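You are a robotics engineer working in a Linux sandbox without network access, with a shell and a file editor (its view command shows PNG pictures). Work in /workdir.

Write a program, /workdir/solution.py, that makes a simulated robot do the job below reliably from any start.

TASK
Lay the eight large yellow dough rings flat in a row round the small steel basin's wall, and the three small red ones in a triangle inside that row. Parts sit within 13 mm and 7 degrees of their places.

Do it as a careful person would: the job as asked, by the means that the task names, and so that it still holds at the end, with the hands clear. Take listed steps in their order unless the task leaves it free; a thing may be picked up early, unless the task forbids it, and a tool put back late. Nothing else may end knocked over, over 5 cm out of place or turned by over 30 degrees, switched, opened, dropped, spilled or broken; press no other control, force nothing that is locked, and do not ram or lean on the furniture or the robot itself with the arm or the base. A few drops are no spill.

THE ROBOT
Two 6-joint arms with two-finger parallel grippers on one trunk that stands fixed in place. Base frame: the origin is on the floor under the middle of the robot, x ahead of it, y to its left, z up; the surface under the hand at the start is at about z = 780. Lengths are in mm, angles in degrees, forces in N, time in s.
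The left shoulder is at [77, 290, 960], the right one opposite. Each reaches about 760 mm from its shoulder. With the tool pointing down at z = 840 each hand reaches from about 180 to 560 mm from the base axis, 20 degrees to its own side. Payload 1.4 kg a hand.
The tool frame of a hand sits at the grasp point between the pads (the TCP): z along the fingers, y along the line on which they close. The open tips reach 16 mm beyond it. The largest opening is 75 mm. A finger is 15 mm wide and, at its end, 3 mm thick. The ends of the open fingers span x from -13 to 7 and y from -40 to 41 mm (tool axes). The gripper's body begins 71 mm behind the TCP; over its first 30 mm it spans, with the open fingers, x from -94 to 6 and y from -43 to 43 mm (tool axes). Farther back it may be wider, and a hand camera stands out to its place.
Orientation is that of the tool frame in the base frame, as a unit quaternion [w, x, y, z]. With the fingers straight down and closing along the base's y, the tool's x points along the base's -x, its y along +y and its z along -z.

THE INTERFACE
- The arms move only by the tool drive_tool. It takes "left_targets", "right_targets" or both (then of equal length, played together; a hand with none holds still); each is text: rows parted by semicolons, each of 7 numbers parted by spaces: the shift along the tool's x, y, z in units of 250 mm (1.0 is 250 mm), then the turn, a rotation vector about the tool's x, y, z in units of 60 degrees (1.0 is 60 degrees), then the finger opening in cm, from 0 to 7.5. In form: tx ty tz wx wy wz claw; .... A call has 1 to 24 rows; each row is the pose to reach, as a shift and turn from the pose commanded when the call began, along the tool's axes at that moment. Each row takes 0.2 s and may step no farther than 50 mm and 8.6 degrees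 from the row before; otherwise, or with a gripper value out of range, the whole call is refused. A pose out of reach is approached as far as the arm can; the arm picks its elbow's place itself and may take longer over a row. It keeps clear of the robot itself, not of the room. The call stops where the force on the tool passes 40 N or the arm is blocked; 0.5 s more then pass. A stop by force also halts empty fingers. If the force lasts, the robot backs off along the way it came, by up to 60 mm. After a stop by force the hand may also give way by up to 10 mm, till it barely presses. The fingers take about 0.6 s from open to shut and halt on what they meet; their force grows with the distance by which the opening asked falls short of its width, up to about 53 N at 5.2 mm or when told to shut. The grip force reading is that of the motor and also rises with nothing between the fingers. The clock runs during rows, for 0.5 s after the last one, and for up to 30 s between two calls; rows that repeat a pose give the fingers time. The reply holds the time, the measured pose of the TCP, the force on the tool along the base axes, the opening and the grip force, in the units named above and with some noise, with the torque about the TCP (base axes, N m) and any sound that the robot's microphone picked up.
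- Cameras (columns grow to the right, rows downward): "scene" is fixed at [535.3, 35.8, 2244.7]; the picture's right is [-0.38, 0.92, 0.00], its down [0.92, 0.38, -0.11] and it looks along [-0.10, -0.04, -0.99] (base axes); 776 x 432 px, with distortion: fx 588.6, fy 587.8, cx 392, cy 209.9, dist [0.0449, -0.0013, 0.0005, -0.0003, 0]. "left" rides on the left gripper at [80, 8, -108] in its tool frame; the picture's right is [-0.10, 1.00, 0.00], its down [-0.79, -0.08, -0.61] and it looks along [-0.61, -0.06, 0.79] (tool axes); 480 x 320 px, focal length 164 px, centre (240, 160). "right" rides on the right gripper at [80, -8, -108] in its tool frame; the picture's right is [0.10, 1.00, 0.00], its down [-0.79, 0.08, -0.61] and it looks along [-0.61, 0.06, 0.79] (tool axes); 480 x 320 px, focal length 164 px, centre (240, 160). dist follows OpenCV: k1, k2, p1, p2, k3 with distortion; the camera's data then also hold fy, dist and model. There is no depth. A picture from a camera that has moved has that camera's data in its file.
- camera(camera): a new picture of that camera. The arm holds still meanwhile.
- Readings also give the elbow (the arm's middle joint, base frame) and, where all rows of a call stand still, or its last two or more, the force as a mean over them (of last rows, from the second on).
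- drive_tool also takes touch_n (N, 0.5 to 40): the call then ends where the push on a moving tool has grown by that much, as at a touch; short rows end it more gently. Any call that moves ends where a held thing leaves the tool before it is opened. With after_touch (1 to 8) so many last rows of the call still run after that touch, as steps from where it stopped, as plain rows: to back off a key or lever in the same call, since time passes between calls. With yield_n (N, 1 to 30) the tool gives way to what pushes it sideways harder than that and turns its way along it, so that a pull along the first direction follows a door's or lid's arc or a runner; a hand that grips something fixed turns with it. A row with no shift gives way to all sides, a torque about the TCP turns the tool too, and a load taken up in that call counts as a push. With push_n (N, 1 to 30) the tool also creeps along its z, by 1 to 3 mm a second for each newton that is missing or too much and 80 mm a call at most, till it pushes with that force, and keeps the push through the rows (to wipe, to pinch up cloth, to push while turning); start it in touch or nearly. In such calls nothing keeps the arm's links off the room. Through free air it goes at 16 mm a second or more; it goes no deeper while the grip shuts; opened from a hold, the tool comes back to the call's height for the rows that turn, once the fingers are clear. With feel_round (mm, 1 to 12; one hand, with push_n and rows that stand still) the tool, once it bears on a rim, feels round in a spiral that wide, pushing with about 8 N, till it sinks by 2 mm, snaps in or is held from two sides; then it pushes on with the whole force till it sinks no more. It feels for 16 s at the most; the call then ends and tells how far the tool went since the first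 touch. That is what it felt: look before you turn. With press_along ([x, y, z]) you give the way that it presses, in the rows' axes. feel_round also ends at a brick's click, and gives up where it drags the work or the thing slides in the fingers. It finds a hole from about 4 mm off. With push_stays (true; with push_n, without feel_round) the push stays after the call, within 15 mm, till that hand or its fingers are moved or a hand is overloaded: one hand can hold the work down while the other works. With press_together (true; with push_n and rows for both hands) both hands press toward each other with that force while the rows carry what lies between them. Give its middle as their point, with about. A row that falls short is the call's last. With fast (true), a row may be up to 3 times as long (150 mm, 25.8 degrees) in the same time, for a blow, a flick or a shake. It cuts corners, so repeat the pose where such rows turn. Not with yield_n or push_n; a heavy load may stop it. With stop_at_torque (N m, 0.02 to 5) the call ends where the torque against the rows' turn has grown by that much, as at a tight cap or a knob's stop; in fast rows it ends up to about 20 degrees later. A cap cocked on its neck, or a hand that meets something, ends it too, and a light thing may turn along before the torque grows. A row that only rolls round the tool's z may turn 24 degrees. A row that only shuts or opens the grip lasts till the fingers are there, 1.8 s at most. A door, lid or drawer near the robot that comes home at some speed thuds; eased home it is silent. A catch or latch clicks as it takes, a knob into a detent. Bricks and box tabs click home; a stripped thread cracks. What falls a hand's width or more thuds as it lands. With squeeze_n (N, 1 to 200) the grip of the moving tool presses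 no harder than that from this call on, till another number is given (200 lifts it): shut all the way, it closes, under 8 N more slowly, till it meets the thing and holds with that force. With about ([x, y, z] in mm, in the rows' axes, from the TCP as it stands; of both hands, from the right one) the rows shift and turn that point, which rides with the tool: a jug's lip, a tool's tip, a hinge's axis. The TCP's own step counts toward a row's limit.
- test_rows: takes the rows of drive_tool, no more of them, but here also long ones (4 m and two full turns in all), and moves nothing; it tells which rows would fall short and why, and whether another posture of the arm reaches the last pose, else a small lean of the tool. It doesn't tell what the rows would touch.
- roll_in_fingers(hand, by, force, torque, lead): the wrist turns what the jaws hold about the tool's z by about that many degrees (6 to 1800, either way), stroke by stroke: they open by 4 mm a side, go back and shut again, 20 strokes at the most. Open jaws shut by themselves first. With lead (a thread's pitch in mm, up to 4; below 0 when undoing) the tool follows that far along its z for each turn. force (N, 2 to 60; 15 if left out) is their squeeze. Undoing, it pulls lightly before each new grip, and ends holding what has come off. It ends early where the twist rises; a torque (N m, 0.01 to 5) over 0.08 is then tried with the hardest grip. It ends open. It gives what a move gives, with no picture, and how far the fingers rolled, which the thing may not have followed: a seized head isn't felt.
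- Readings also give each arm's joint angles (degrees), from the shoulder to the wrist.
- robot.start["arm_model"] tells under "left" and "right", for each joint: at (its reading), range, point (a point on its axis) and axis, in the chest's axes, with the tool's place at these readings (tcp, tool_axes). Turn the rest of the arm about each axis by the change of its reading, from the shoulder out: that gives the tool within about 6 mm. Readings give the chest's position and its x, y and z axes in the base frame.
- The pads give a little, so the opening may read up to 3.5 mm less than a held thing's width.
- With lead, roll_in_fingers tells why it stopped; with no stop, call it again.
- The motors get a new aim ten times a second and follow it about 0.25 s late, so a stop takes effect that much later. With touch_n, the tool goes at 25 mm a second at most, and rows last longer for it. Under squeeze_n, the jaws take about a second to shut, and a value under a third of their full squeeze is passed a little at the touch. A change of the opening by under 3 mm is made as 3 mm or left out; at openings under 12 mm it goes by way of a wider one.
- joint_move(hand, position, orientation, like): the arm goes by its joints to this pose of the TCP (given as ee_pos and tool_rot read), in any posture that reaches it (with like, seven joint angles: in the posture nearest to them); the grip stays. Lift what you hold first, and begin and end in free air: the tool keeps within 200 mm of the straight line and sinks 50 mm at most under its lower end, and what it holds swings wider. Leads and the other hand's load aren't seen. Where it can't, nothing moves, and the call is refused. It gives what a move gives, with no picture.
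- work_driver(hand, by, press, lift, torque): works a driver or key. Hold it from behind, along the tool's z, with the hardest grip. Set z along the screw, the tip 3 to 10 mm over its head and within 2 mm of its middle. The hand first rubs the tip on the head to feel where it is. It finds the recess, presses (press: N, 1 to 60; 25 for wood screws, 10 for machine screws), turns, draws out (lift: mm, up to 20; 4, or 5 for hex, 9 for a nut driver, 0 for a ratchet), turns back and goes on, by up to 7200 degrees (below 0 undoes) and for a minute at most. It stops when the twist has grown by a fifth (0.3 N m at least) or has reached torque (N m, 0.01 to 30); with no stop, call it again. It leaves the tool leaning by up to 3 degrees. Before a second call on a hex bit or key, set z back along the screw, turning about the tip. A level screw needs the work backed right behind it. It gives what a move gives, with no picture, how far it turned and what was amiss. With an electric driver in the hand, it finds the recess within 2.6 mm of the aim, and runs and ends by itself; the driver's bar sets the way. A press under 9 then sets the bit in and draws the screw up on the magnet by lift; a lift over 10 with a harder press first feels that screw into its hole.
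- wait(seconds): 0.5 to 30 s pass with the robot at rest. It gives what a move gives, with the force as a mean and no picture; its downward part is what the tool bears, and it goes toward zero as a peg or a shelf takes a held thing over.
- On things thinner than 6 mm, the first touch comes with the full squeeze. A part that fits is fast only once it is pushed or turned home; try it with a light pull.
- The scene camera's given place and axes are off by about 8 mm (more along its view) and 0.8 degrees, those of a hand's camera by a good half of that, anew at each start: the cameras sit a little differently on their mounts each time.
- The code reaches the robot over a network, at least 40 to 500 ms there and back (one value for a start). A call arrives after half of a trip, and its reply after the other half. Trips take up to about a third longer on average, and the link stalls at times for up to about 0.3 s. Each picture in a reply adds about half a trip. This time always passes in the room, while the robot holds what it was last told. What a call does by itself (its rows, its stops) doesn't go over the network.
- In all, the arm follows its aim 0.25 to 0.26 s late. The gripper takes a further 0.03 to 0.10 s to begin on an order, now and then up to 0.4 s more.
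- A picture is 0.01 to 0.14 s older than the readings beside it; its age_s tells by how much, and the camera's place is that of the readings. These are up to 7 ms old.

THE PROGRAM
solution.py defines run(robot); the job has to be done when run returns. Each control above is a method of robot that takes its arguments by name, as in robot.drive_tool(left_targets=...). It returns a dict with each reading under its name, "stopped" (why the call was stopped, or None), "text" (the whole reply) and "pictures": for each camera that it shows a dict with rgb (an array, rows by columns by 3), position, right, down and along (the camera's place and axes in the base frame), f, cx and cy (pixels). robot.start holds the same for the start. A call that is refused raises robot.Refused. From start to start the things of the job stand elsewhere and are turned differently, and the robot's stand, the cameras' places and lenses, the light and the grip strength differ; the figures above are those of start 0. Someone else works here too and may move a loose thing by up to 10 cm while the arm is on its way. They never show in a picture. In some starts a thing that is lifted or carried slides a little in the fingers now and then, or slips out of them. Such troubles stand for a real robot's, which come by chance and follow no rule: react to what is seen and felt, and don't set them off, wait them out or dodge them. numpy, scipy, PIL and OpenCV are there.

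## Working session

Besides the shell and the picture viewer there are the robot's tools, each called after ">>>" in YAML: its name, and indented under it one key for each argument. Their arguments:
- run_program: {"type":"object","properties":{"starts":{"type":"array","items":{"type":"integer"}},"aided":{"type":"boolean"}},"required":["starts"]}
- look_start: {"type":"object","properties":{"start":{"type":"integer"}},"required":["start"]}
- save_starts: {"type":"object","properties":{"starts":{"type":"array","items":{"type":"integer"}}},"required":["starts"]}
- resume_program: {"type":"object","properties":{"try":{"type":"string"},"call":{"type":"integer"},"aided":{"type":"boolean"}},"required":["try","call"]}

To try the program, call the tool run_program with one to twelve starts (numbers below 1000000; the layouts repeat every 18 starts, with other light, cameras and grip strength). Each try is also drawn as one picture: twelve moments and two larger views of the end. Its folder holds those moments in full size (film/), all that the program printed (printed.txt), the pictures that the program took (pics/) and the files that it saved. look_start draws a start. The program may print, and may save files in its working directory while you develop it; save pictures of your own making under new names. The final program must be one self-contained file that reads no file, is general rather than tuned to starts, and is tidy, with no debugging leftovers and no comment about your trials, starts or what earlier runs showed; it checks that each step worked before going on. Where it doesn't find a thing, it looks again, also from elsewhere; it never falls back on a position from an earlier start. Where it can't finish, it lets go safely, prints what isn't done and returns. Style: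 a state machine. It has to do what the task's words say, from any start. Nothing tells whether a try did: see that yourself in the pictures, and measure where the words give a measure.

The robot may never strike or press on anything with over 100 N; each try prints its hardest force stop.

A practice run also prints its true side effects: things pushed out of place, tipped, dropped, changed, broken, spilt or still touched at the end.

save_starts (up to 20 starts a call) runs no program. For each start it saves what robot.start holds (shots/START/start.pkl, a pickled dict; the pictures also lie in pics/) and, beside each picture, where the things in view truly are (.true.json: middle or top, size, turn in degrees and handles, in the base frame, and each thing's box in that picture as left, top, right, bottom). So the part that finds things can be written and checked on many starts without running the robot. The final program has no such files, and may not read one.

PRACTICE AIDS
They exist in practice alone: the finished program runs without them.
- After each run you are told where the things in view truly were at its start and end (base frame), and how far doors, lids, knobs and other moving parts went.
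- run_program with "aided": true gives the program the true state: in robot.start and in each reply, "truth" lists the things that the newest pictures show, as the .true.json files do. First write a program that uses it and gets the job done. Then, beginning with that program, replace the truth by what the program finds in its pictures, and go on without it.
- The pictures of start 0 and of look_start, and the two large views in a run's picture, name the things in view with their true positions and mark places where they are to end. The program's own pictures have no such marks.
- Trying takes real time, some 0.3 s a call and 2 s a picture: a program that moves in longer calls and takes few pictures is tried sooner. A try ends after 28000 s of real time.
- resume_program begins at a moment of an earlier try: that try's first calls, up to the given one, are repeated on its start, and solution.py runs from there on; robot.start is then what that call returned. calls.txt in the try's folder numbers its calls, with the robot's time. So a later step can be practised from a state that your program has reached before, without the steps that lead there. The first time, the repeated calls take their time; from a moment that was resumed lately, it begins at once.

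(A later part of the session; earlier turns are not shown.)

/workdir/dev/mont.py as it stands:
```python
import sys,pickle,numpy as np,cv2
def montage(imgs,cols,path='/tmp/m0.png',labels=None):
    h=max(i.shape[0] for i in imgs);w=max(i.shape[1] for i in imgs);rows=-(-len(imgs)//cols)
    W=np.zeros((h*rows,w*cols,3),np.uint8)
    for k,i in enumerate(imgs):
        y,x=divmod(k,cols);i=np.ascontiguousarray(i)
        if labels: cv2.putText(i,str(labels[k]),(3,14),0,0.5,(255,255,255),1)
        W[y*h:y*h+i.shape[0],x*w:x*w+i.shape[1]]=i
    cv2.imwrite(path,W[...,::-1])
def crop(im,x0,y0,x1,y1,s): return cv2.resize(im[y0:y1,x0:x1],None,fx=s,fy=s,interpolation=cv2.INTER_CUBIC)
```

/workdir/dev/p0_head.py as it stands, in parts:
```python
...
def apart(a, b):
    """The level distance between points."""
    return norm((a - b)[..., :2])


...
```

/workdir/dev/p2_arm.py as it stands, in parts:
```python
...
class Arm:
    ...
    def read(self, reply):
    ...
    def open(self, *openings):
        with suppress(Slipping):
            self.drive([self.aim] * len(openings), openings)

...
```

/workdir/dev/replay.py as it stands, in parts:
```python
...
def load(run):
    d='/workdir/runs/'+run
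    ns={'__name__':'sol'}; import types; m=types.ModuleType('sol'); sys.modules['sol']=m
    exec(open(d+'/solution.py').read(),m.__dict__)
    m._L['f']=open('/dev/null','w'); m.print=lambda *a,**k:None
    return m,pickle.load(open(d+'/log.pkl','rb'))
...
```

```bash
cd /workdir/runs; python - <<'E'
import pickle
st,log=pickle.load(open('018_start7/log.pkl','rb'))
T=[r['truth'] for n,k,r in log if r.get('truth')][-1]
T=T.get('things',T) if isinstance(T,dict) else T
for x in T:
    if 'yellow' in x['name']: print(x)
for i in list(range(70,80))+list(range(149,157)):
    n,k,r=log[i]
    if n=='drive_tool':
        sd='left' if 'left_targets' in k else 'right'
        print(i,r['clock'],k[sd+'_targets'].split()[-1],r[sd+'_ee_pos'],r[sd+'_wrist_force'],r[sd+'_gripper_width'],r[sd+'_gripper_force'],r['stopped'], [l for l in r['text'].split('\n') if 'sound' in l or 'hear' in l])
print(log[74][2].keys())
E
sed -n '/== DECIDE/,$p' 018_start11/dbg.txt | sed 's/drive_tool stopped in //; s/: the held thing left the tool.*/ LEFT/' | cut -c1-200 | grep -E "transfer|down|stroke|STOP|laid|table|drop|RECOV|NONE"; echo;  sed -n '/== DECIDE/,$p' 018_start14/dbg.txt | sed 's/drive_tool stopped in //; s/: the held thing left the tool.*/ LEFT/' | cut -c1-200 | grep -E "transfer|down|stroke|laid|table|drop|RECOV|NONE"
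```

```text
{'name': 'large yellow dough ring', 'centre': [329.0, 402.0, 797.0], 'size': [54.0, 54.0, 10.0], 'yaw': -63.0, 'tilt': 0, 'foot_top_z': [792.0, 802.0]}
{'name': 'large yellow dough ring', 'centre': [312.0, 318.0, 797.0], 'size': [54.0, 54.0, 10.0], 'yaw': -175.0, 'tilt': 0, 'foot_top_z': [792.0, 802.0]}
{'name': 'large yellow dough ring', 'centre': [525.0, -161.0, 789.0], 'size': [54.0, 54.0, 10.0], 'yaw': -6.0, 'tilt': 0, 'foot_top_z': [784.0, 794.0]}
{'name': 'large yellow dough ring', 'centre': [541.0, -110.0, 789.0], 'size': [54.0, 54.0, 10.0], 'yaw': 78.0, 'tilt': 0, 'foot_top_z': [784.0, 794.0]}
{'name': 'large yellow dough ring', 'centre': [468.0, -182.0, 789.0], 'size': [54.0, 54.0, 10.0], 'yaw': -15.0, 'tilt': 0, 'foot_top_z': [784.0, 794.0]}
{'name': 'large yellow dough ring', 'centre': [466.0, -33.0, 789.0], 'size': [54.0, 54.0, 10.0], 'yaw': 148.0, 'tilt': 0, 'foot_top_z': [784.0, 794.0]}
{'name': 'large yellow dough ring', 'centre': [432.0, 202.0, 797.0], 'size': [54.0, 54.0, 10.0], 'yaw': 84.0, 'tilt': 0, 'foot_top_z': [792.0, 802.0]}
{'name': 'large yellow dough ring', 'centre': [520.0, -53.0, 789.0], 'size': [54.0, 54.0, 10.0], 'yaw': -97.0, 'tilt': 0, 'foot_top_z': [784.0, 794.0]}
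71 136.9 6.940000 [307.2, 121.7, 822.0] [1.7, 0.4, -1.7] 69.1 0.0 None []
72 138.7 6.940000 [309.7, 125.8, 824.6] [-1.1, 0.3, -2.6] 69.1 0.1 None []
73 140.3 6.940000 [306.7, 124.3, 814.3] [0.3, -0.3, 7.1] 68.9 0.0 None []
74 141.2 5.690000 [307.8, 127.8, 813.9] [1.5, 0.6, 6.4] 56.6 0.0 None []
75 142.0 5.360000 [307.7, 127.7, 813.9] [1.3, -0.3, 7.1] 54.5 4.0 None []
76 143.2 5.030000 [307.2, 126.6, 814.3] [1.8, 0.5, 8.3] 49.9 5.8 None []
77 144.5 4.700000 [308.4, 125.0, 815.7] [0.3, -0.9, 1.4] 45.4 3.5 stopped in row 1 (right hand): the held thing left the tool; the commanded pose is now the measured one []
78 146.3 4.700000 [308.1, 123.2, 861.5] [-0.8, 0.2, -2.3] 45.4 3.0 None []
150 282.0 6.940000 [441.1, 365.4, 812.6] [-1.0, 0.5, 6.7] 69.6 0.1 None []
151 282.9 5.690000 [441.2, 365.6, 812.7] [0.1, 0.0, 6.1] 56.6 1.1 None []
152 283.7 5.360000 [441.2, 365.6, 812.8] [-0.3, -0.3, 5.8] 53.8 1.0 None []
153 285.2 5.030000 [441.7, 365.8, 812.7] [-0.6, -0.2, 3.9] 51.1 13.3 None []
154 286.4 4.700000 [440.9, 366.7, 814.0] [-0.7, 0.1, 4.2] 45.6 4.5 stopped in row 1 (left hand): the held thing left the tool; the commanded pose is now the measured one []
155 288.4 4.700000 [435.6, 367.1, 867.2] [-0.3, 0.2, -2.3] 45.6 4.2 None []
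dict_keys(['stopped', 'text', 'clock', 'left_ee_pos', 'left_tool_rot', 'left_wrist_force', 'left_mean force', 'left_wrist_torque', 'left_gripper_width', 'left_gripper_force', 'left_joint angles', 'left_elbow', 'right_ee_pos', 'right_tool_rot', 'right_wrist_force', 'right_mean force', 'right_wrist_torque', 'right_gripper_width', 'right_gripper_force', 'right_joint angles', 'right_elbow', "right joints allow a turn about the tool's z of", 'chest position', 'chest axes', 'truth', 'pictures'])
  transfer right yellow [365.2 112.2 791.9] tilt 19 -> [558.5 -67.3 789. ]  cost 1.5 slant -15 wrist [-12.5  -0.3  93.6] tries 0
  down 3.6 [-0.5  0.9 -2.8]
    stroke 50.30 -> 51.1 / 0.7
    stroke 47.00 -> 47.0 / 1.4
  drop wrist [-27.8  -1.   -0.8] closing vs radial -66 back vs inward 156 ring tilt 11 clear wall 9.8 rings 99.0
  drop wrist [-27.8  -0.9  -0.6] closing vs radial 32 back vs inward 122 ring tilt 11 clear wall 40.9 rings 33.4
  laid 4.5 [0.6 1.1 4.5]
  table [544.1 -75.4] 11 placed 0 phase {'yellow': 0, 'red': 0} basin err [0.8 1.1] TRUE 
  transfer right yellow [426.2 123.9 797. ] tilt 0 -> [619.1 -75.4 789. ]  cost 6.3 slant -25 wrist [-27.8   1.7   5. ] tries 1
  down 8.3 [-9.7 -1.7 -4.7]
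  table [544.1 -75.4] 11 placed 0 phase {'yellow': 0, 'red': 0} basin err [0.8 1.1] TRUE 
  transfer right yellow [426.3 124.1 797. ] tilt 0 -> [619.1 -75.4 789. ]  cost 8.3 slant -25 wrist [-28.3  -1.2  -0.9] tries 2
  down 7.9 [-6.7 -0.  -5.5]
  table [544.1 -75.4] 11 placed 0 phase {'yellow': 0, 'red': 0} basin err [0.8 1.1] TRUE 
  transfer right yellow [505.2 139.1 797. ] tilt 0 -> [619.1 -75.4 789. ]  cost 9.7 slant -40 wrist [-43.2   5.8   8.7] tries 0
  down 2.6 [-1.6  1.2 -2.1]
    stroke 50.30 -> 50.2 / 1.1
  STOPPED row 1 (right hand) LEFT
    stroke 47.00 -> 45.7 / 2.8
  drop wrist [-38.7  -3.7  -3.3] closing vs radial -72 back vs inward 162 ring tilt 5 clear wall 10.0 rings 99.0
  laid -1.8 [ 0.7  0.  -1.8]
  table [545.4 -88.2] 11 placed 1 phase {'yellow': 0, 'red': 0} basin err [0.1 1.2] TRUE r71.0/a0/z789.0/t0
  transfer right yellow [420.7 225.5 797. ] tilt 0 -> [ 598.4 -141.3  789. ]  cost 11.7 slant -40 wrist [-44.7   0.3   0.6] tries 0
  down 0.1 [-1.2  1.2  0.8]
    stroke 50.30 -> 49.1 / 1.5
  STOPPED row 1 (right hand) LEFT
    stroke 47.00 -> 46.6 / 2.6
  STOPPED row 1 (right hand) LEFT
  drop wrist [-39.9  -1.5  -2.3] closing vs radial -33 back vs inward 123 ring tilt 5 clear wall 5.7 rings 5.8
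  laid 1.0 [-1.4  2.2  1. ]
  table [550.  -93.7] 11 placed 2 phase {'yellow': 0, 'red': 0} basin err [0.7 0.7] TRUE r74.2/a-44/z789.0/t0 r71.1/a2/z789.0/t0
  transfer left yellow [445.6 435.3 795. ] tilt 28 -> [603.  -40.7 789. ]  cost 8.0 slant -30 wrist [-12.   -4.1  41.5] tries 0
  transfer left yellow [445.6 435.3 797. ] tilt 0 -> [603.  -40.7 789. ]  cost 9.3 slant -20 wrist [-15.5 -13.6 -46.3] tries 1
  down 2.8 [ 3.4 -0.  -4.2]
    stroke 50.30 -> 49.0 / 2.6
  STOPPED row 1 (left hand) LEFT
    stroke 47.00 -> 46.4 / 3.1
  drop wrist [-41.1   6.1   4.9] closing vs radial 21 back vs inward 111 ring tilt 20 clear wall 5.1 rings 8.8
    stroke 47.00 -> 46.4 / 2.3
  laid 1.0 [ 0.9 -0.3  1. ]
  table [553.  -89.9] 11 placed 3 phase {'yellow': 0, 'red': 0} basin err [0.7 1.6] TRUE r75.7/a46/z789.0/t0 r73.6/a-44/z789.0/t0 r71.1/a2/z789.0/t0
  transfer left yellow [507.7 307.9 797. ] tilt 0 -> [505.  -53.9 789. ] RELAY cost 8.3 slant -15 wrist [-15.   -5.8 -27. ] tries 0
  down 2.8 [ 1.1 -0.1 -3.3]
    stroke 50.30 -> 49.4 / 1.1
  STOPPED row 1 (left hand) LEFT
    stroke 47.00 -> 47.8 / 1.0
    self.open(GRIP[ring.kind] + strokes * STROKE)

  transfer right yellow [357.5 150.3 797. ] tilt 0 -> [536.5 -57.2 789. ]  cost 1.2 slant 15 wrist [ -5.8 -15.3 107. ] tries 0
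  down 3.3 [ 0.2  0.4 -3.4]
    stroke 50.30 -> 50.3 / 1.6
    stroke 47.00 -> 47.2 / 2.4
  drop wrist [ -7.3 -15.2 112.7] closing vs radial 60 back vs inward 30 ring tilt 0 clear wall 6.9 rings 99.0
  laid 1.0 [ 1.  -0.8  1. ]
  table [461.5 -57.2] 11 placed 1 phase {'yellow': 0, 'red': 0} basin err [0.6 0.7] TRUE r76.0/a1/z789.0/t0
  transfer left yellow [446.1 237.5 797. ] tilt 0 -> [ 514.5 -110.3  789. ]  cost 3.7 slant -20 wrist [-22.3  -4.4 -15.9] tries 0
  down 2.5 [ 1.6 -0.3 -3.3]
    stroke 50.30 -> 50.3 / 1.1
    stroke 47.00 -> 46.4 / 2.3
  drop wrist [-31.6  -7.8 -16.7] closing vs radial 75 back vs inward 165 ring tilt 10 clear wall 12.1 rings 8.0
  laid 1.7 [-0.9 -1.1  1.7]
  table [461.4 -57.4] 11 placed 2 phase {'yellow': 0, 'red': 0} basin err [0.6 0.5] TRUE r76.0/a1/z789.0/t0 r76.4/a-46/z789.0/t0
  transfer left yellow [446.  154.7 797. ] tilt 0 -> [514.5  -4.4 789. ]  cost 2.7 slant -15 wrist [-13.9  12.6  44.5] tries 0
  down 0.9 [ 1.3 -0.3 -1.3]
    stroke 50.30 -> 50.3 / 2.0
    stroke 47.00 -> 47.6 / 1.3
  drop wrist [-10.7 -16.8 -68.5] closing vs radial -57 back vs inward 33 ring tilt 5 clear wall 6.6 rings 15.1
  held [-1.  -0.  12.4] [-15.   0.] -> NONE sq 0.8 w 47.6 exp tilt 5 true d [ 1.1 -3.   0.6] tilt 3
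  held [-1.  -0.  12.4] [-15.   0.] -> NONE sq 0.8 w 47.6 exp tilt 5 true d [-3.1 -0.2  0.5] tilt 1
  laid -0.0 [-0.7  0.1 -0. ]
  table [462.5 -57. ] 11 placed 3 phase {'yellow': 0, 'red': 0} basin err [0.7 0.9] TRUE r76.0/a0/z789.0/t0 r75.7/a-47/z789.0/t0 r76.4/a44/z789.0/t0
  transfer left yellow [355.2 324.  797. ] tilt 0 -> [ 462.5 -132.   789. ]  cost 4.6 slant -15 wrist [-17.7   6.6  17.8] tries 0
  down 2.6 [ 5.3  0.6 -4.1]
    stroke 50.30 -> 49.9 / 2.5
    stroke 47.00 -> 46.4 / 2.3
  drop wrist [-28.4   4.7   5.7] closing vs radial -42 back vs inward 132 ring tilt 10 clear wall 6.4 rings 3.9
    stroke 47.00 -> 46.4 / 2.7
  laid 3.3 [1.8 0.1 3.3]
  table [461.7 -62.4] 11 placed 4 phase {'yellow': 0, 'red': 0} basin err [0.8 0.5] TRUE r76.2/a-86/z789.0/t0 r77.0/a1/z789.0/t0 r76.6/a-41/z789.0/t0 r76.4/a44/z789.0/t0
  transfer left yellow [360.3 239.7 797. ] tilt 0 -> [461.7  12.6 789. ]  cost 0.1 slant -5 wrist [-7.9  4.7 32.3] tries 0
  down 2.4 [ 0.8 -0.7 -2.4]
    stroke 50.30 -> 49.5 / 2.6
    stroke 47.00 -> 46.8 / 2.2
  drop wrist [ -8.1  -0.3 -27.9] closing vs radial -66 back vs inward 24 ring tilt 0 clear wall 8.9 rings 7.7
  laid 0.4 [-1.1  0.3  0.4]
  table [461.1 -62.7] 11 placed 5 phase {'yellow': 0, 'red': 0} basin err [0.2 0.3] TRUE r76.1/a-87/z789.0/t0 r76.0/a89/z789.0/t0 r76.0/a1/z789.0/t0 r76.6/a-41/z789.0/t0 r75.7/a44/z789.0/t0
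  transfer left yellow [470.1 445.7 797. ] tilt 0 -> [ 408.  -115.7  789. ]  cost 0.3 slant 5 wrist [  -4.9    6.9 -103.5] tries 0
  transfer left yellow [470.1 445.7 794.7] tilt 27 -> [ 408.  -115.7  789. ]  cost 5.7 slant 35 wrist [   6.9   22.2 -113.1] tries 1
  down 1.9 [ 0.1 -0.1 -0.9]
    stroke 50.30 -> 49.1 / 1.6
    stroke 47.00 -> 46.8 / 2.9
  drop wrist [-12.  -27.1 105.9] closing vs radial -69 back vs inward 21 ring tilt 7 clear wall 11.8 rings 9.1
    short = arm.touch_down(position, rotation)
  File "solution.py", line 720, in touch_down
```

View /workdir/runs/018_start7/film.png

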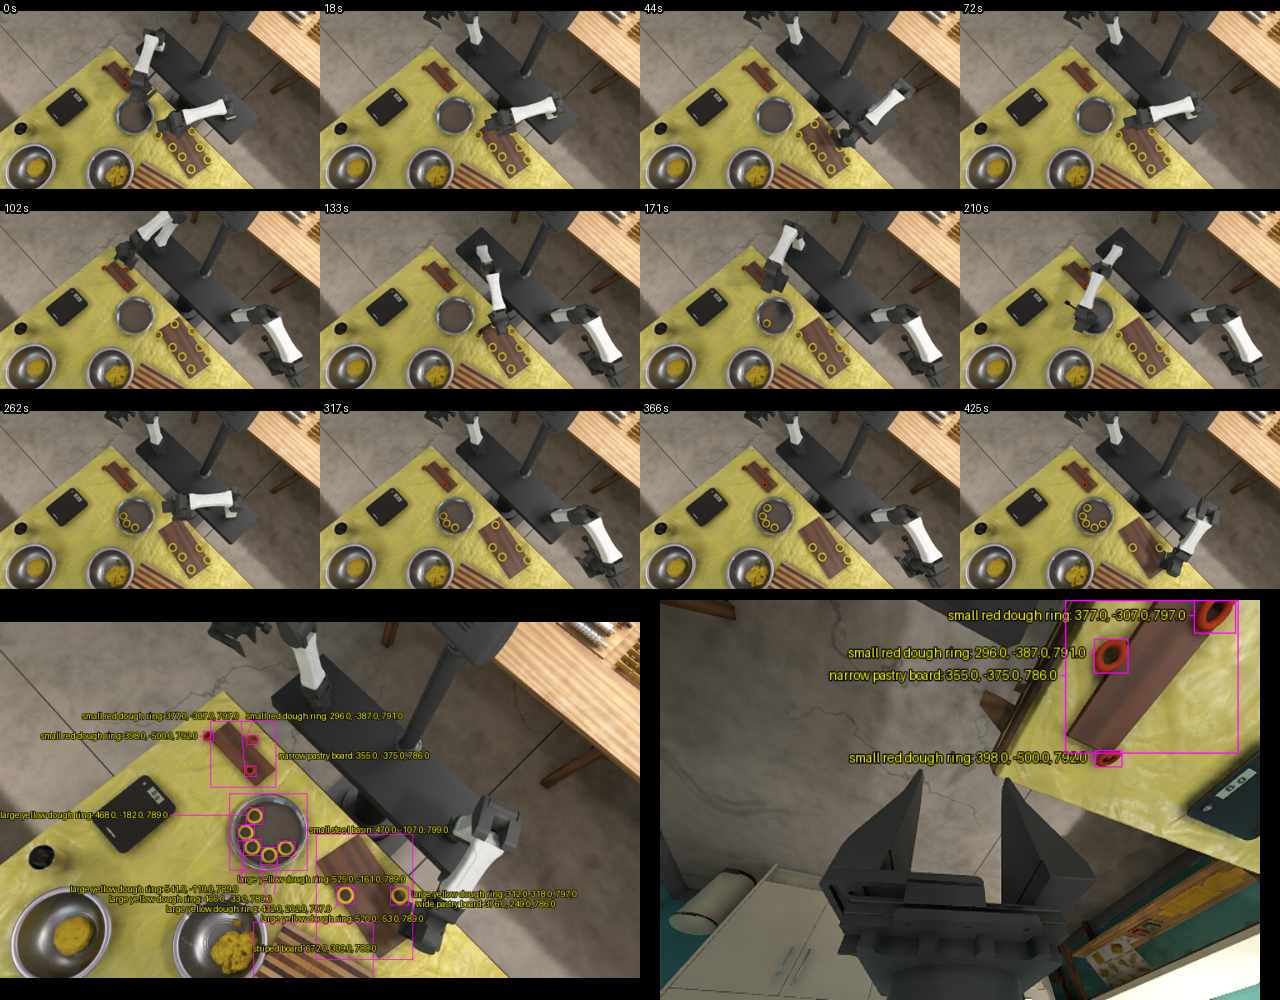

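```bash
cd /workdir/dev; export OMP_NUM_THREADS=1; cat > t_tmp.py <<'E'
from mont import *
st,log=pickle.load(open(f'/workdir/runs/018_start7/log.pkl','rb'))
ims=[];lab=[]
for j in (79,82,84,90,110,111,140,156,166+2,194,218,220,223):
    n,k,r=log[j]
    if n!='camera': print(j,n);continue
    p=list(r['pictures'].values())[0]['rgb']
    if k['camera']=='scene': ims.append(crop(p,260,170,500,330,2))
    else: ims.append(crop(p,120,50,360,210,2))
    lab.append(j)
montage(ims,4,labels=lab)
E
python t_tmp.py; sed -n '/== DECIDE/,$p' ../runs/018_start11/dbg.txt | cut -c1-200 | sed -n 18,62p
```

```text
168 joint_move
  near [ 9.1  7.8 -0.2] q0.9
  target [0. 0. 0.] gap 35.8
== LAY t=161 call=75
  held [-1.  -0.1 11.9] [-14.7   2.5] -> d [ 3.7  0.5 -2.3] [-1.6 -2.7] q 0.72 sq 1.0 w 47.0 exp tilt 10 true d [7.3 2.1 1.6] tilt 10
  near [7.9 5.8 0.4] q0.7
  target [0. 0. 0.] gap 34.2
  laid 4.5 [0.6 1.1 4.5]
== SURVEY t=172 call=81
  table [544.1 -75.4] 11 placed 0 phase {'yellow': 0, 'red': 0} basin err [0.8 1.1] TRUE 
   in basin 
== DECIDE t=179 call=84
  transfer right yellow [426.2 123.9 797. ] tilt 0 -> [619.1 -75.4 789. ]  cost 6.3 slant -25 wrist [-27.8   1.7   5. ] tries 1
== APPROACH t=179 call=84
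  hover d [ 8.  10.3 -5.5] tilt 6 dir -151 q 0.83 guess tilt 0 dir 0 true d [ 0.2 -0.6  0. ] tilt 0
== GRASP t=194 call=88
  low d [0.6 1.8 0.6] tilt 4 dir -142 q 0.67 guess tilt 0 dir 0 true d [ 0.2 -0.6  0. ] tilt 0
  down 8.3 [-9.7 -1.7 -4.7]
== SURVEY t=202 call=93
  table [544.1 -75.4] 11 placed 0 phase {'yellow': 0, 'red': 0} basin err [0.8 1.1] TRUE 
   in basin 
== DECIDE t=210 call=96
  transfer right yellow [426.3 124.1 797. ] tilt 0 -> [619.1 -75.4 789. ]  cost 8.3 slant -25 wrist [-28.3  -1.2  -0.9] tries 2
== APPROACH t=210 call=96
  hover d [ 7.   7.3 -7.2] tilt 3 dir -134 q 0.81 guess tilt 0 dir 0 true d [ 0.1 -0.8  0. ] tilt 0
== GRASP t=226 call=101
  low d [ 1.6  2.9 -0.1] tilt 3 dir -135 q 0.67 guess tilt 0 dir 0 true d [ 0.1 -0.8  0. ] tilt 0
  down 7.9 [-6.7 -0.  -5.5]
== SURVEY t=234 call=106
  table [544.1 -75.4] 11 placed 0 phase {'yellow': 0, 'red': 0} basin err [0.8 1.1] TRUE 
   in basin 
== DECIDE t=241 call=109
  transfer right yellow [505.2 139.1 797. ] tilt 0 -> [619.1 -75.4 789. ]  cost 9.7 slant -40 wrist [-43.2   5.8   8.7] tries 0
== APPROACH t=241 call=109
  hover d [1.9 1.5 2.5] tilt 3 dir -85 q 0.85 guess tilt 0 dir 0 true d [ 0.2 -0.9  0. ] tilt 0
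== GRASP t=255 call=113
  low d [0.1 0.2 1.3] tilt 2 dir -77 q 0.80 guess tilt 0 dir 0 true d [ 0.2 -0.9  0. ] tilt 0
  down 2.6 [-1.6  1.2 -2.1]
    stroke 50.30 -> 50.2 / 1.1
  STOPPED drive_tool stopped in row 1 (right hand): the held thing left the tool; the commanded pose is now the measured one
    stroke 47.00 -> 45.7 / 2.8
  held [-1.   0.  14.5] [-40.   0.] -> d [ 6.4 -0.5 -5. ] [-0.1 -1.8] q 0.83 sq 4.1 w 45.8 exp tilt 1 true d [9.4 1.  0.3] tilt 2
== CARRY t=270 call=123
  drop wrist [-38.7  -3.7  -3.3] closing vs radial -72 back vs inward 162 ring tilt 5 clear wall 10.0 rings 99.0
  held [-1.   0.  14.5] [-40.   0.] -> d [ 6.  -0.  -5.1] [-11.8  -0.8] q 0.97 sq 3.0 w 45.8 exp tilt 6 true d [ 7.9  2.5 -3.3] tilt 15
  rim [ -0.5 -13.8   3. ]
```

View /tmp/m0.png

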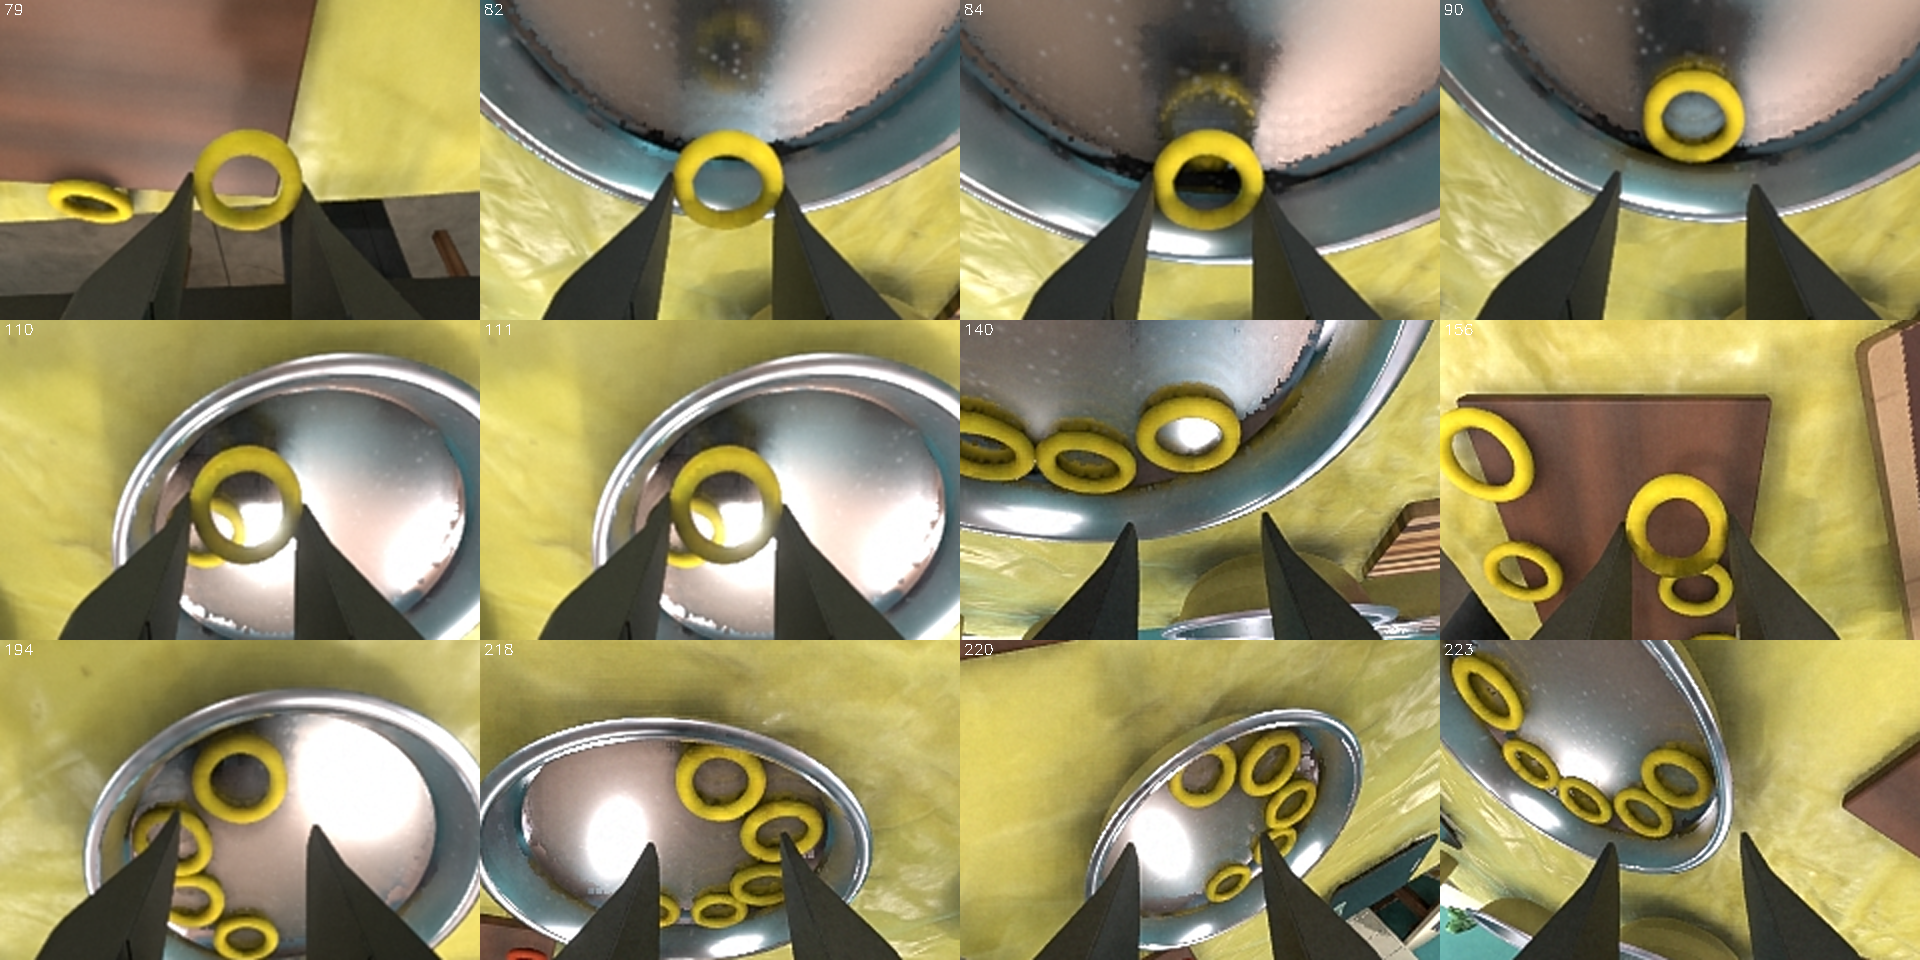

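```bash
cd /workdir; printf 'def run(robot):\n    pass\n' > solution.py
```

```text
(no output)
```

>>> resume_program:
  try: "018_start7"
  call: 80

```text
start 7: the program ran to its end; ended at 146 s after 0 calls; force stops 0; side effects: rg yellow is still touched; picture: runs/019_start7/film.png
truly, at the start (base frame, mm): small steel basin middle [466.0, -108.0, 799.0], turned -93.0 degrees; large yellow dough ring middle [328.0, 400.0, 797.0], turned -62.0 degrees; large yellow dough ring middle [311.0, 316.0, 797.0], turned -175.0 degrees; large yellow dough ring middle [273.0, 215.0, 793.0], turned -140.0 degrees; large yellow dough ring middle [321.0, 107.0, 797.0], turned -123.0 degrees; large yellow dough ring middle [441.0, 368.0, 797.0], turned 81.0 degrees; large yellow dough ring middle [428.0, 281.0, 797.0], turned -175.0 degrees; large yellow dough ring middle [431.0, 200.0, 797.0], turned 85.0 degrees; large yellow dough ring middle [443.0, 85.0, 793.0], turned -111.0 degrees; small red dough ring middle [296.0, -387.0, 791.0], turned 18.0 degrees; small red dough ring middle [377.0, -307.0, 797.0], turned -79.0 degrees; small red dough ring middle [398.0, -500.0, 792.0], turned -165.0 degrees; wide pastry board middle [375.0, 247.0, 786.0], turned -100.0 degrees; narrow pastry board middle [355.0, -375.0, 786.0], turned -90.0 degrees
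truly, at the end (base frame, mm): small steel basin middle [466.0, -108.0, 799.0], turned -93.0 degrees; large yellow dough ring middle [328.0, 401.0, 797.0], turned -63.0 degrees; large yellow dough ring middle [311.0, 318.0, 797.0], turned -175.0 degrees; large yellow dough ring middle [273.0, 216.0, 793.0], turned -139.0 degrees; large yellow dough ring middle [322.0, 107.0, 841.0], turned -118.0 degrees; large yellow dough ring middle [441.0, 369.0, 797.0], turned 81.0 degrees; large yellow dough ring middle [429.0, 282.0, 797.0], turned -175.0 degrees; large yellow dough ring middle [431.0, 201.0, 797.0], turned 84.0 degrees; large yellow dough ring middle [444.0, 85.0, 793.0], turned -111.0 degrees; small red dough ring middle [296.0, -387.0, 791.0], turned 18.0 degrees; small red dough ring middle [377.0, -307.0, 797.0], turned -79.0 degrees; small red dough ring middle [398.0, -500.0, 792.0], turned -165.0 degrees; wide pastry board middle [376.0, 248.0, 786.0], turned -100.0 degrees; green water bottle middle [410.0, 642.0, 907.0], turned -90.0 degrees; striped board middle [672.0, 309.0, 788.0], turned -73.0 degrees; dough scrap middle [726.0, 33.0, 794.0]
truly, parts that move: kitchen scale tare button slides from 0 (shut) to 2 (open) mm: -0 at the start, -0 to -0 on the way, -0 at the end
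```

>>> resume_program:
  try: "018_start7"
  call: 142

```text
start 7: the program ran to its end; ended at 262 s after 0 calls; force stops 0; side effects: rg yellow broken; picture: runs/020_start7/film.png
truly, at the start (base frame, mm): small steel basin middle [466.0, -108.0, 799.0], turned -93.0 degrees; large yellow dough ring middle [328.0, 400.0, 797.0], turned -62.0 degrees; large yellow dough ring middle [311.0, 316.0, 797.0], turned -175.0 degrees; large yellow dough ring middle [273.0, 215.0, 793.0], turned -140.0 degrees; large yellow dough ring middle [321.0, 107.0, 797.0], turned -123.0 degrees; large yellow dough ring middle [441.0, 368.0, 797.0], turned 81.0 degrees; large yellow dough ring middle [428.0, 281.0, 797.0], turned -175.0 degrees; large yellow dough ring middle [431.0, 200.0, 797.0], turned 85.0 degrees; large yellow dough ring middle [443.0, 85.0, 793.0], turned -111.0 degrees; small red dough ring middle [296.0, -387.0, 791.0], turned 18.0 degrees; small red dough ring middle [377.0, -307.0, 797.0], turned -79.0 degrees; small red dough ring middle [398.0, -500.0, 792.0], turned -165.0 degrees; wide pastry board middle [375.0, 247.0, 786.0], turned -100.0 degrees; narrow pastry board middle [355.0, -375.0, 786.0], turned -90.0 degrees
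truly, at the end (base frame, mm): small steel basin middle [467.0, -104.0, 799.0], turned -92.0 degrees; large yellow dough ring middle [328.0, 401.0, 797.0], turned -63.0 degrees; large yellow dough ring middle [311.0, 318.0, 797.0], turned -175.0 degrees; large yellow dough ring middle [522.0, -158.0, 789.0], turned -7.0 degrees; large yellow dough ring middle [538.0, -108.0, 789.0], turned 77.0 degrees; large yellow dough ring middle [441.0, 369.0, 797.0], turned 81.0 degrees; large yellow dough ring middle [429.0, 282.0, 797.0], turned -175.0 degrees; large yellow dough ring middle [431.0, 201.0, 797.0], turned 84.0 degrees; large yellow dough ring middle [517.0, -51.0, 789.0], turned -97.0 degrees; small red dough ring middle [296.0, -387.0, 791.0], turned 18.0 degrees; small red dough ring middle [377.0, -307.0, 797.0], turned -79.0 degrees; small red dough ring middle [398.0, -500.0, 792.0], turned -165.0 degrees; wide pastry board middle [376.0, 248.0, 786.0], turned -100.0 degrees; narrow pastry board middle [355.0, -375.0, 786.0], turned -90.0 degrees
```

>>> resume_program:
  try: "018_start11"
  call: 107

```text
start 11: the program ran to its end; ended at 239 s after 0 calls; force stops 0; side effects: rg yellow broken; picture: runs/021_start11/film.png
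truly, at the start (base frame, mm): small steel basin middle [492.0, -59.0, 799.0], turned -88.0 degrees; large yellow dough ring middle [454.0, 446.0, 797.0], turned -15.0 degrees; large yellow dough ring middle [426.0, 320.0, 797.0], turned -136.0 degrees; large yellow dough ring middle [429.0, 235.0, 797.0], turned -163.0 degrees; large yellow dough ring middle [374.0, 121.0, 793.0], turned 122.0 degrees; large yellow dough ring middle [547.0, 407.0, 797.0], turned 75.0 degrees; large yellow dough ring middle [516.0, 318.0, 797.0], turned -165.0 degrees; large yellow dough ring middle [516.0, 231.0, 797.0], turned -13.0 degrees; large yellow dough ring middle [514.0, 148.0, 797.0], turned -74.0 degrees; small red dough ring middle [476.0, -235.0, 797.0], turned -65.0 degrees; small red dough ring middle [416.0, -285.0, 797.0], turned -172.0 degrees; small red dough ring middle [509.0, -420.0, 792.0], turned 177.0 degrees; narrow pastry board middle [444.0, -324.0, 786.0], turned -85.0 degrees; bottle cap middle [510.0, 692.0, 1028.0], turned -90.0 degrees; green water bottle middle [510.0, 692.0, 907.0], turned -90.0 degrees; wide pastry board middle [470.0, 275.0, 786.0], turned -90.0 degrees
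truly, at the end (base frame, mm): small steel basin middle [552.0, -67.0, 799.0], turned -88.0 degrees; large yellow dough ring middle [454.0, 446.0, 797.0], turned -15.0 degrees; large yellow dough ring middle [426.0, 320.0, 797.0], turned -136.0 degrees; large yellow dough ring middle [429.0, 235.0, 797.0], turned -163.0 degrees; large yellow dough ring middle [435.0, 133.0, 797.0], turned 22.0 degrees; large yellow dough ring middle [547.0, 407.0, 797.0], turned 75.0 degrees; large yellow dough ring middle [516.0, 318.0, 797.0], turned -165.0 degrees; large yellow dough ring middle [516.0, 231.0, 797.0], turned -12.0 degrees; large yellow dough ring middle [514.0, 148.0, 797.0], turned -74.0 degrees; small red dough ring middle [476.0, -235.0, 797.0], turned -65.0 degrees; small red dough ring middle [416.0, -285.0, 797.0], turned -172.0 degrees; small red dough ring middle [509.0, -420.0, 792.0], turned 177.0 degrees; narrow pastry board middle [444.0, -324.0, 786.0], turned -85.0 degrees; bottle cap middle [510.0, 692.0, 1028.0], turned -90.0 degrees; green water bottle middle [510.0, 692.0, 907.0], turned -90.0 degrees
truly, parts that move: hanging ring turns from -1 (shut) to 100 (open) degrees: -0.4 at the start, -0.4 to -0.4 on the way, -0.4 at the end
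```

```bash
cd /workdir/dev; export OMP_NUM_THREADS=1; cat > an_block.py <<'E'
from mont import *
exec(''.join(open(f).read() for f in ('p0_head.py','p1_vision.py','p2_arm.py')))
np.set_printoptions(precision=1,suppress=True,linewidth=200)
st,log=pickle.load(open(f'/workdir/runs/{sys.argv[1]}/log.pkl','rb'))
for rg in sys.argv[2:]:
    a,b=map(int,rg.split('-'))
    for i in range(a,b+1):
        n,k,r=log[i]
        T=r.get('truth') or []
        T=T.get('things',T) if isinstance(T,dict) else T
        if "left_tool_rot" not in r:
            print(i,n,k,[(x['centre'],x['tilt']) for x in T if 'dough ring' in x['name'] and 'p' in dir() and apart(np.array(x['centre']),p)<70]);continue
        sd='left' if 'left_targets' in k or k.get('camera')=='left' or k.get('hand')=='left' else 'right'
        R=Rotation.from_quat(np.roll(r[sd+'_tool_rot'],-1)).as_matrix();p=np.array(r[sd+'_ee_pos'])
        t=k.get(sd+'_targets','')
        print(i,sd[0],'rows',t.count(';')+1,p,'F',r[sd+'_wrist_force'],'T',r[sd+'_wrist_torque'],'w',t.split()[-1][:4] if t else '',r[sd+'_gripper_width'],r[sd+'_gripper_force'],'STOP' if r['stopped'] else '', [l for l in r['text'].split('\n') if 'sound' in l or 'hear' in l])
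    print()
E
python an_block.py 018_start7 82-90 99-113 121-140 160-165 188-194 213-218;python an_block.py 018_start11 62-92 101-105
```

```text
82 camera {'camera': 'right'} []
83 r rows 7 [545.6 -96.4 819.3] F [0.1, 0.1, 1.3] T [0.03, 0.06, 0.01] w 4.70 45.4 2.7  []
84 camera {'camera': 'right'} []
85 r rows 6 [544.4 -98.2 816.6] F [7.0, 3.4, -0.7] T [0.04, 0.04, -0.02] w 4.70 45.4 3.2  []
86 r rows 6 [543.9 -99.5 818.5] F [-1.2, -0.2, -1.7] T [0.08, -0.03, 0.02] w 4.70 45.4 3.3  []
87 r rows 5 [ 539.8 -100.9  804. ] F [0.0, 0.2, 2.5] T [-0.01, 0.05, -0.03] w 4.70 45.4 3.0  []
88 r rows 2 [ 542.  -102.1  804.3] F [-0.2, -0.5, 6.3] T [0.16, 0.11, 0.02] w 5.74 57.4 0.1  []
89 r rows 7 [ 539.2 -103.7  858.6] F [-0.5, -0.5, -2.0] T [0.03, -0.05, -0.03] w 5.74 57.4 0.1  []
90 camera {'camera': 'right'} []

99 r rows 8 [256.6 231.8 822.8] F [0.5, 1.0, 1.1] T [-0.04, 0.09, 0.02] w 6.94 69.4 0.2  []
100 camera {'camera': 'right'} []
101 r rows 6 [261.3 233.1 816.4] F [0.3, -0.7, 0.4] T [-0.02, 0.08, -0.04] w 6.94 69.4 0.1  []
102 r rows 1 [262.4 231.7 813.7] F [-1.5, -4.2, 2.5] T [-0.01, 0.0, -0.02] w 5.69 57.4 0.2  []
103 r rows 1 [262.9 232.8 813.9] F [-0.6, -0.5, 2.4] T [-0.01, 0.04, -0.01] w 5.36 53.3 0.0  []
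104 r rows 1 [263.4 233.5 814.4] F [-1.3, -0.7, 1.9] T [-0.03, 0.0, -0.05] w 5.03 49.2 1.6  []
105 r rows 1 [264.6 235.9 815.2] F [-0.8, -1.0, 1.6] T [0.06, 0.04, -0.06] w 4.70 47.0 0.8  []
106 r rows 9 [265.7 234.9 876.6] F [-3.1, -6.7, -0.3] T [0.05, 0.05, 0.0] w 4.70 47.0 1.0  []
107 camera {'camera': 'right'} []
108 r rows 24 [443.6 -17.5 861.2] F [4.4, 3.8, -0.3] T [0.0, -0.04, -0.05] w 4.70 47.0 0.5  []
109 r rows 17 [ 524.2 -148.   861.1] F [6.0, 3.8, -0.2] T [-0.04, 0.01, -0.08] w 4.70 47.0 0.5  []
110 camera {'camera': 'right'} []
111 camera {'camera': 'right'} []
112 r rows 2 [ 524.2 -148.2  861.1] F [5.7, 3.1, 0.9] T [-0.06, -0.03, -0.01] w 5.74 57.1 0.1  []
113 r rows 5 [ 524.2 -148.6  865.6] F [-1.0, 0.7, -1.7] T [-0.01, -0.05, -0.07] w 5.74 57.1 0.1  []

121 l rows 6 [444.1  67.9 821.2] F [0.4, 0.6, 0.9] T [-0.05, 0.03, -0.03] w 6.94 68.9 0.1  []
122 camera {'camera': 'left'} []
123 l rows 6 [445.1  72.9 820.9] F [3.9, -2.9, -0.4] T [-0.01, 0.03, 0.02] w 6.94 68.9 0.0  []
124 l rows 5 [444.5  73.2 804.3] F [-1.0, 0.7, -0.1] T [-0.01, 0.06, 0.0] w 6.94 68.9 0.0  []
125 l rows 1 [444.3  73.5 803.8] F [-1.6, 0.8, 1.0] T [-0.05, 0.04, -0.04] w 5.69 56.9 0.1  []
126 l rows 1 [444.3  73.5 803.6] F [-1.3, 0.8, 1.5] T [-0.02, 0.04, -0.04] w 5.36 54.0 0.0  []
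127 l rows 1 [444.3  73.6 803.5] F [-1.9, 0.8, 1.3] T [-0.06, 0.01, -0.02] w 5.03 50.2 1.0  []
128 l rows 1 [444.4  73.7 803.4] F [-2.2, 1.0, 1.3] T [0.0, 0.02, -0.02] w 4.70 45.6 3.3  []
129 l rows 7 [441.2  77.3 869.5] F [0.1, -0.4, -2.5] T [-0.04, -0.05, -0.06] w 4.70 45.6 3.2  []
130 camera {'camera': 'left'} []
131 l rows 12 [508.3 -71.6 880.2] F [-0.7, 0.6, 0.0] T [0.0, 0.07, -0.06] w 4.70 45.6 3.5  []
132 camera {'camera': 'left'} []
133 l rows 7 [508.2 -71.8 833.7] F [0.1, 0.1, 1.2] T [0.03, 0.03, 0.0] w 4.70 45.6 3.1  []
134 camera {'camera': 'left'} []
135 l rows 6 [504.5 -68.3 823.4] F [5.5, -3.9, -0.6] T [0.08, 0.03, -0.01] w 4.70 45.6 2.6  []
136 l rows 6 [504.2 -68.4 823.5] F [1.9, -1.0, -1.7] T [0.05, 0.02, -0.01] w 4.70 45.6 3.2  []
137 l rows 6 [507.3 -72.8 820.5] F [4.8, -5.5, -0.4] T [0.08, 0.03, 0.0] w 4.70 45.6 2.8  []
138 l rows 2 [507.2 -73.1 820.6] F [2.8, -1.8, -0.5] T [0.07, 0.01, 0.0] w 5.74 57.6 0.1  []
139 l rows 7 [503.2 -69.5 872.1] F [0.1, 0.8, -1.0] T [0.0, -0.02, 0.01] w 5.74 57.6 0.0  []
140 camera {'camera': 'left'} []

160 l rows 7 [310.6 103.6 822.6] F [0.5, 1.0, 1.7] T [-0.01, 0.04, -0.02] w 4.70 45.6 4.0  []
161 camera {'camera': 'left'} []
162 l rows 6 [313.2 106.8 827.8] F [0.0, -0.7, -1.8] T [-0.05, -0.02, 0.05] w 4.70 45.6 3.8  []
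163 l rows 6 [315.2 106.5 811.9] F [-0.4, -0.3, 8.9] T [0.11, 0.19, -0.02] w 4.70 45.6 4.1  []
164 l rows 2 [319.5 104.6 812.9] F [0.8, -0.2, 7.9] T [0.08, 0.24, -0.04] w 5.74 57.6 0.0  []
165 l rows 6 [317.  107.  862.4] F [-0.7, 0.8, -1.3] T [-0.05, -0.03, -0.02] w 5.74 57.6 0.0  []

188 r rows 7 [ 470.  -174.5  816.5] F [0.7, 0.9, 0.5] T [-0.04, 0.05, 0.02] w 4.70 45.6 3.2  []
189 camera {'camera': 'right'} []
190 r rows 5 [ 468.6 -174.8  815.2] F [4.1, 2.4, -0.4] T [-0.05, 0.04, -0.05] w 4.70 45.6 3.6  []
191 r rows 5 [ 467.2 -175.4  799.9] F [-0.2, 0.8, 5.7] T [-0.11, -0.03, 0.01] w 4.70 45.6 3.1  []
192 r rows 2 [ 466.6 -175.4  800. ] F [-1.2, 1.5, 7.0] T [-0.08, -0.13, 0.02] w 5.74 57.4 0.1  []
193 r rows 7 [ 465.3 -176.4  857.5] F [-0.2, 0.8, -2.0] T [-0.01, -0.04, -0.02] w 5.74 57.6 0.0  []
194 camera {'camera': 'right'} []

213 l rows 8 [460.3 -51.1 828.9] F [0.5, -0.4, 1.2] T [0.01, 0.05, -0.03] w 4.70 47.0 1.2  []
214 camera {'camera': 'left'} []
215 l rows 6 [460.2 -52.1 813.2] F [-0.2, 0.3, 1.5] T [-0.02, 0.05, 0.01] w 4.70 46.8 0.8  []
216 l rows 2 [460.3 -52.2 812.8] F [0.9, 0.1, 4.1] T [0.0, 0.16, 0.03] w 5.74 56.9 0.1  []
217 l rows 7 [457.2 -48.7 866. ] F [0.0, 0.7, -2.3] T [-0.02, -0.02, -0.03] w 5.74 56.9 0.1  []
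218 camera {'camera': 'left'} []

62 r rows 5 [359.  131.4 818.8] F [-2.4, -4.6, -0.6] T [0.02, -0.06, 0.01] w 6.94 69.7 0.1  []
63 r rows 6 [361.2 134.2 808.9] F [-1.1, -4.1, 1.3] T [-0.06, 0.08, 0.06] w 6.94 69.8 0.2  []
64 r rows 1 [362.2 137.7 809.5] F [-3.0, -5.8, 0.3] T [0.0, 0.04, 0.08] w 5.69 56.8 0.1  []
65 r rows 1 [362.6 138.4 809.6] F [-0.7, -2.4, 1.3] T [0.02, 0.04, 0.0] w 5.36 53.8 1.0  []
66 r rows 1 [363.3 139.3 810.1] F [-1.6, -4.1, 0.5] T [-0.02, 0.01, 0.02] w 5.03 51.1 0.7  []
67 r rows 1 [364.  141.1 810.9] F [0.1, -1.1, 3.2] T [-0.04, 0.03, 0.05] w 4.70 47.0 1.4  []
68 r rows 7 [361.1 138.4 867.4] F [-0.4, -1.2, -1.0] T [0.08, 0.0, 0.0] w 4.70 47.0 1.3  []
69 camera {'camera': 'right'} []
70 r rows 24 [534.4 -21.4 859.9] F [3.7, 2.1, 0.0] T [-0.06, 0.08, 0.02] w 4.70 47.0 1.0  []
71 r rows 9 [559.8 -55.3 856.6] F [5.9, 3.7, 0.2] T [-0.11, 0.02, 0.03] w 4.70 47.0 1.0  []
72 camera {'camera': 'right'} []
73 r rows 18 [424.6 143.3 870.8] F [-2.5, -3.4, -0.8] T [0.0, -0.06, -0.02] w 4.70 47.0 0.9  []
74 camera {'camera': 'right'} []
75 r rows 7 [428.  141.2 833.2] F [-1.8, -0.1, 1.7] T [-0.04, 0.04, -0.06] w 4.70 47.0 1.0  []
76 camera {'camera': 'right'} []
77 r rows 5 [429.9 139.3 832.9] F [-0.6, -0.1, 0.6] T [-0.04, 0.01, -0.07] w 4.70 47.0 1.3  []
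78 r rows 5 [431.3 141.4 817.5] F [-0.1, 0.4, 3.2] T [-0.04, 0.05, -0.04] w 4.70 47.0 1.5  []
79 r rows 2 [432.2 141.9 817.6] F [0.1, 1.8, 5.9] T [0.0, 0.15, -0.02] w 5.74 57.0 0.1  []
80 r rows 7 [430.7 138.2 854.9] F [-1.7, 0.6, -2.1] T [0.04, -0.06, -0.06] w 5.74 57.1 0.1  []
81 r rows 21 [ 229.8  -98.8 1007.8] F [2.1, 3.4, 1.4] T [0.01, -0.09, -0.04] w 5.74 57.1 0.0  []
82 r rows 1 [ 126.3 -559.9 1007.9] F [1.0, -0.6, 0.8] T [0.04, 0.08, 0.05] w  57.1 0.0  []
83 camera {'camera': 'scene'} []
84 r rows 1 [ 126.2 -559.8 1007.8] F [-0.6, -0.8, 1.2] T [-0.03, 0.05, 0.03] w 6.94 69.1 0.0  []
85 r rows 24 [ 280.9 -165.1 1006.7] F [1.2, 0.3, -1.5] T [-0.01, -0.06, -0.03] w 6.94 69.1 0.0  []
86 r rows 24 [421.9 139.8 864.7] F [-3.8, -5.7, 0.1] T [-0.04, -0.03, -0.07] w 6.94 69.1 0.1  []
87 camera {'camera': 'right'} []
88 r rows 8 [432.2 143.1 824. ] F [-0.2, 1.1, 1.7] T [-0.03, 0.05, -0.06] w 6.94 69.1 0.1  []
89 camera {'camera': 'right'} []
90 r rows 6 [437.2 156.2 818.6] F [-4.5, -6.4, 0.9] T [-0.03, -0.02, 0.02] w 6.94 69.1 0.1  []
91 r rows 2 [437.2 156.3 818.6] F [-4.9, -6.1, 1.4] T [0.0, 0.01, 0.02] w 6.94 69.1 0.0  []
92 r rows 7 [434.6 155.9 860. ] F [-3.8, -5.0, -0.5] T [0.01, -0.08, 0.03] w 6.94 69.1 0.0  []

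101 r rows 7 [430.1 141.7 825.6] F [0.7, 0.5, 1.5] T [0.0, 0.06, -0.02] w 6.94 69.1 0.1  []
102 camera {'camera': 'right'} []
103 r rows 6 [438.4 150.8 818.2] F [-3.4, -4.7, 2.3] T [-0.05, 0.09, 0.07] w 6.94 69.1 0.0  []
104 r rows 2 [438.6 151.  818.2] F [-4.5, -4.5, 1.0] T [-0.01, 0.06, 0.06] w 6.94 69.1 0.1  []
105 r rows 6 [439.7 150.9 866.9] F [-1.7, -0.4, -1.1] T [0.01, -0.02, 0.04] w 6.94 69.1 0.0  []
```

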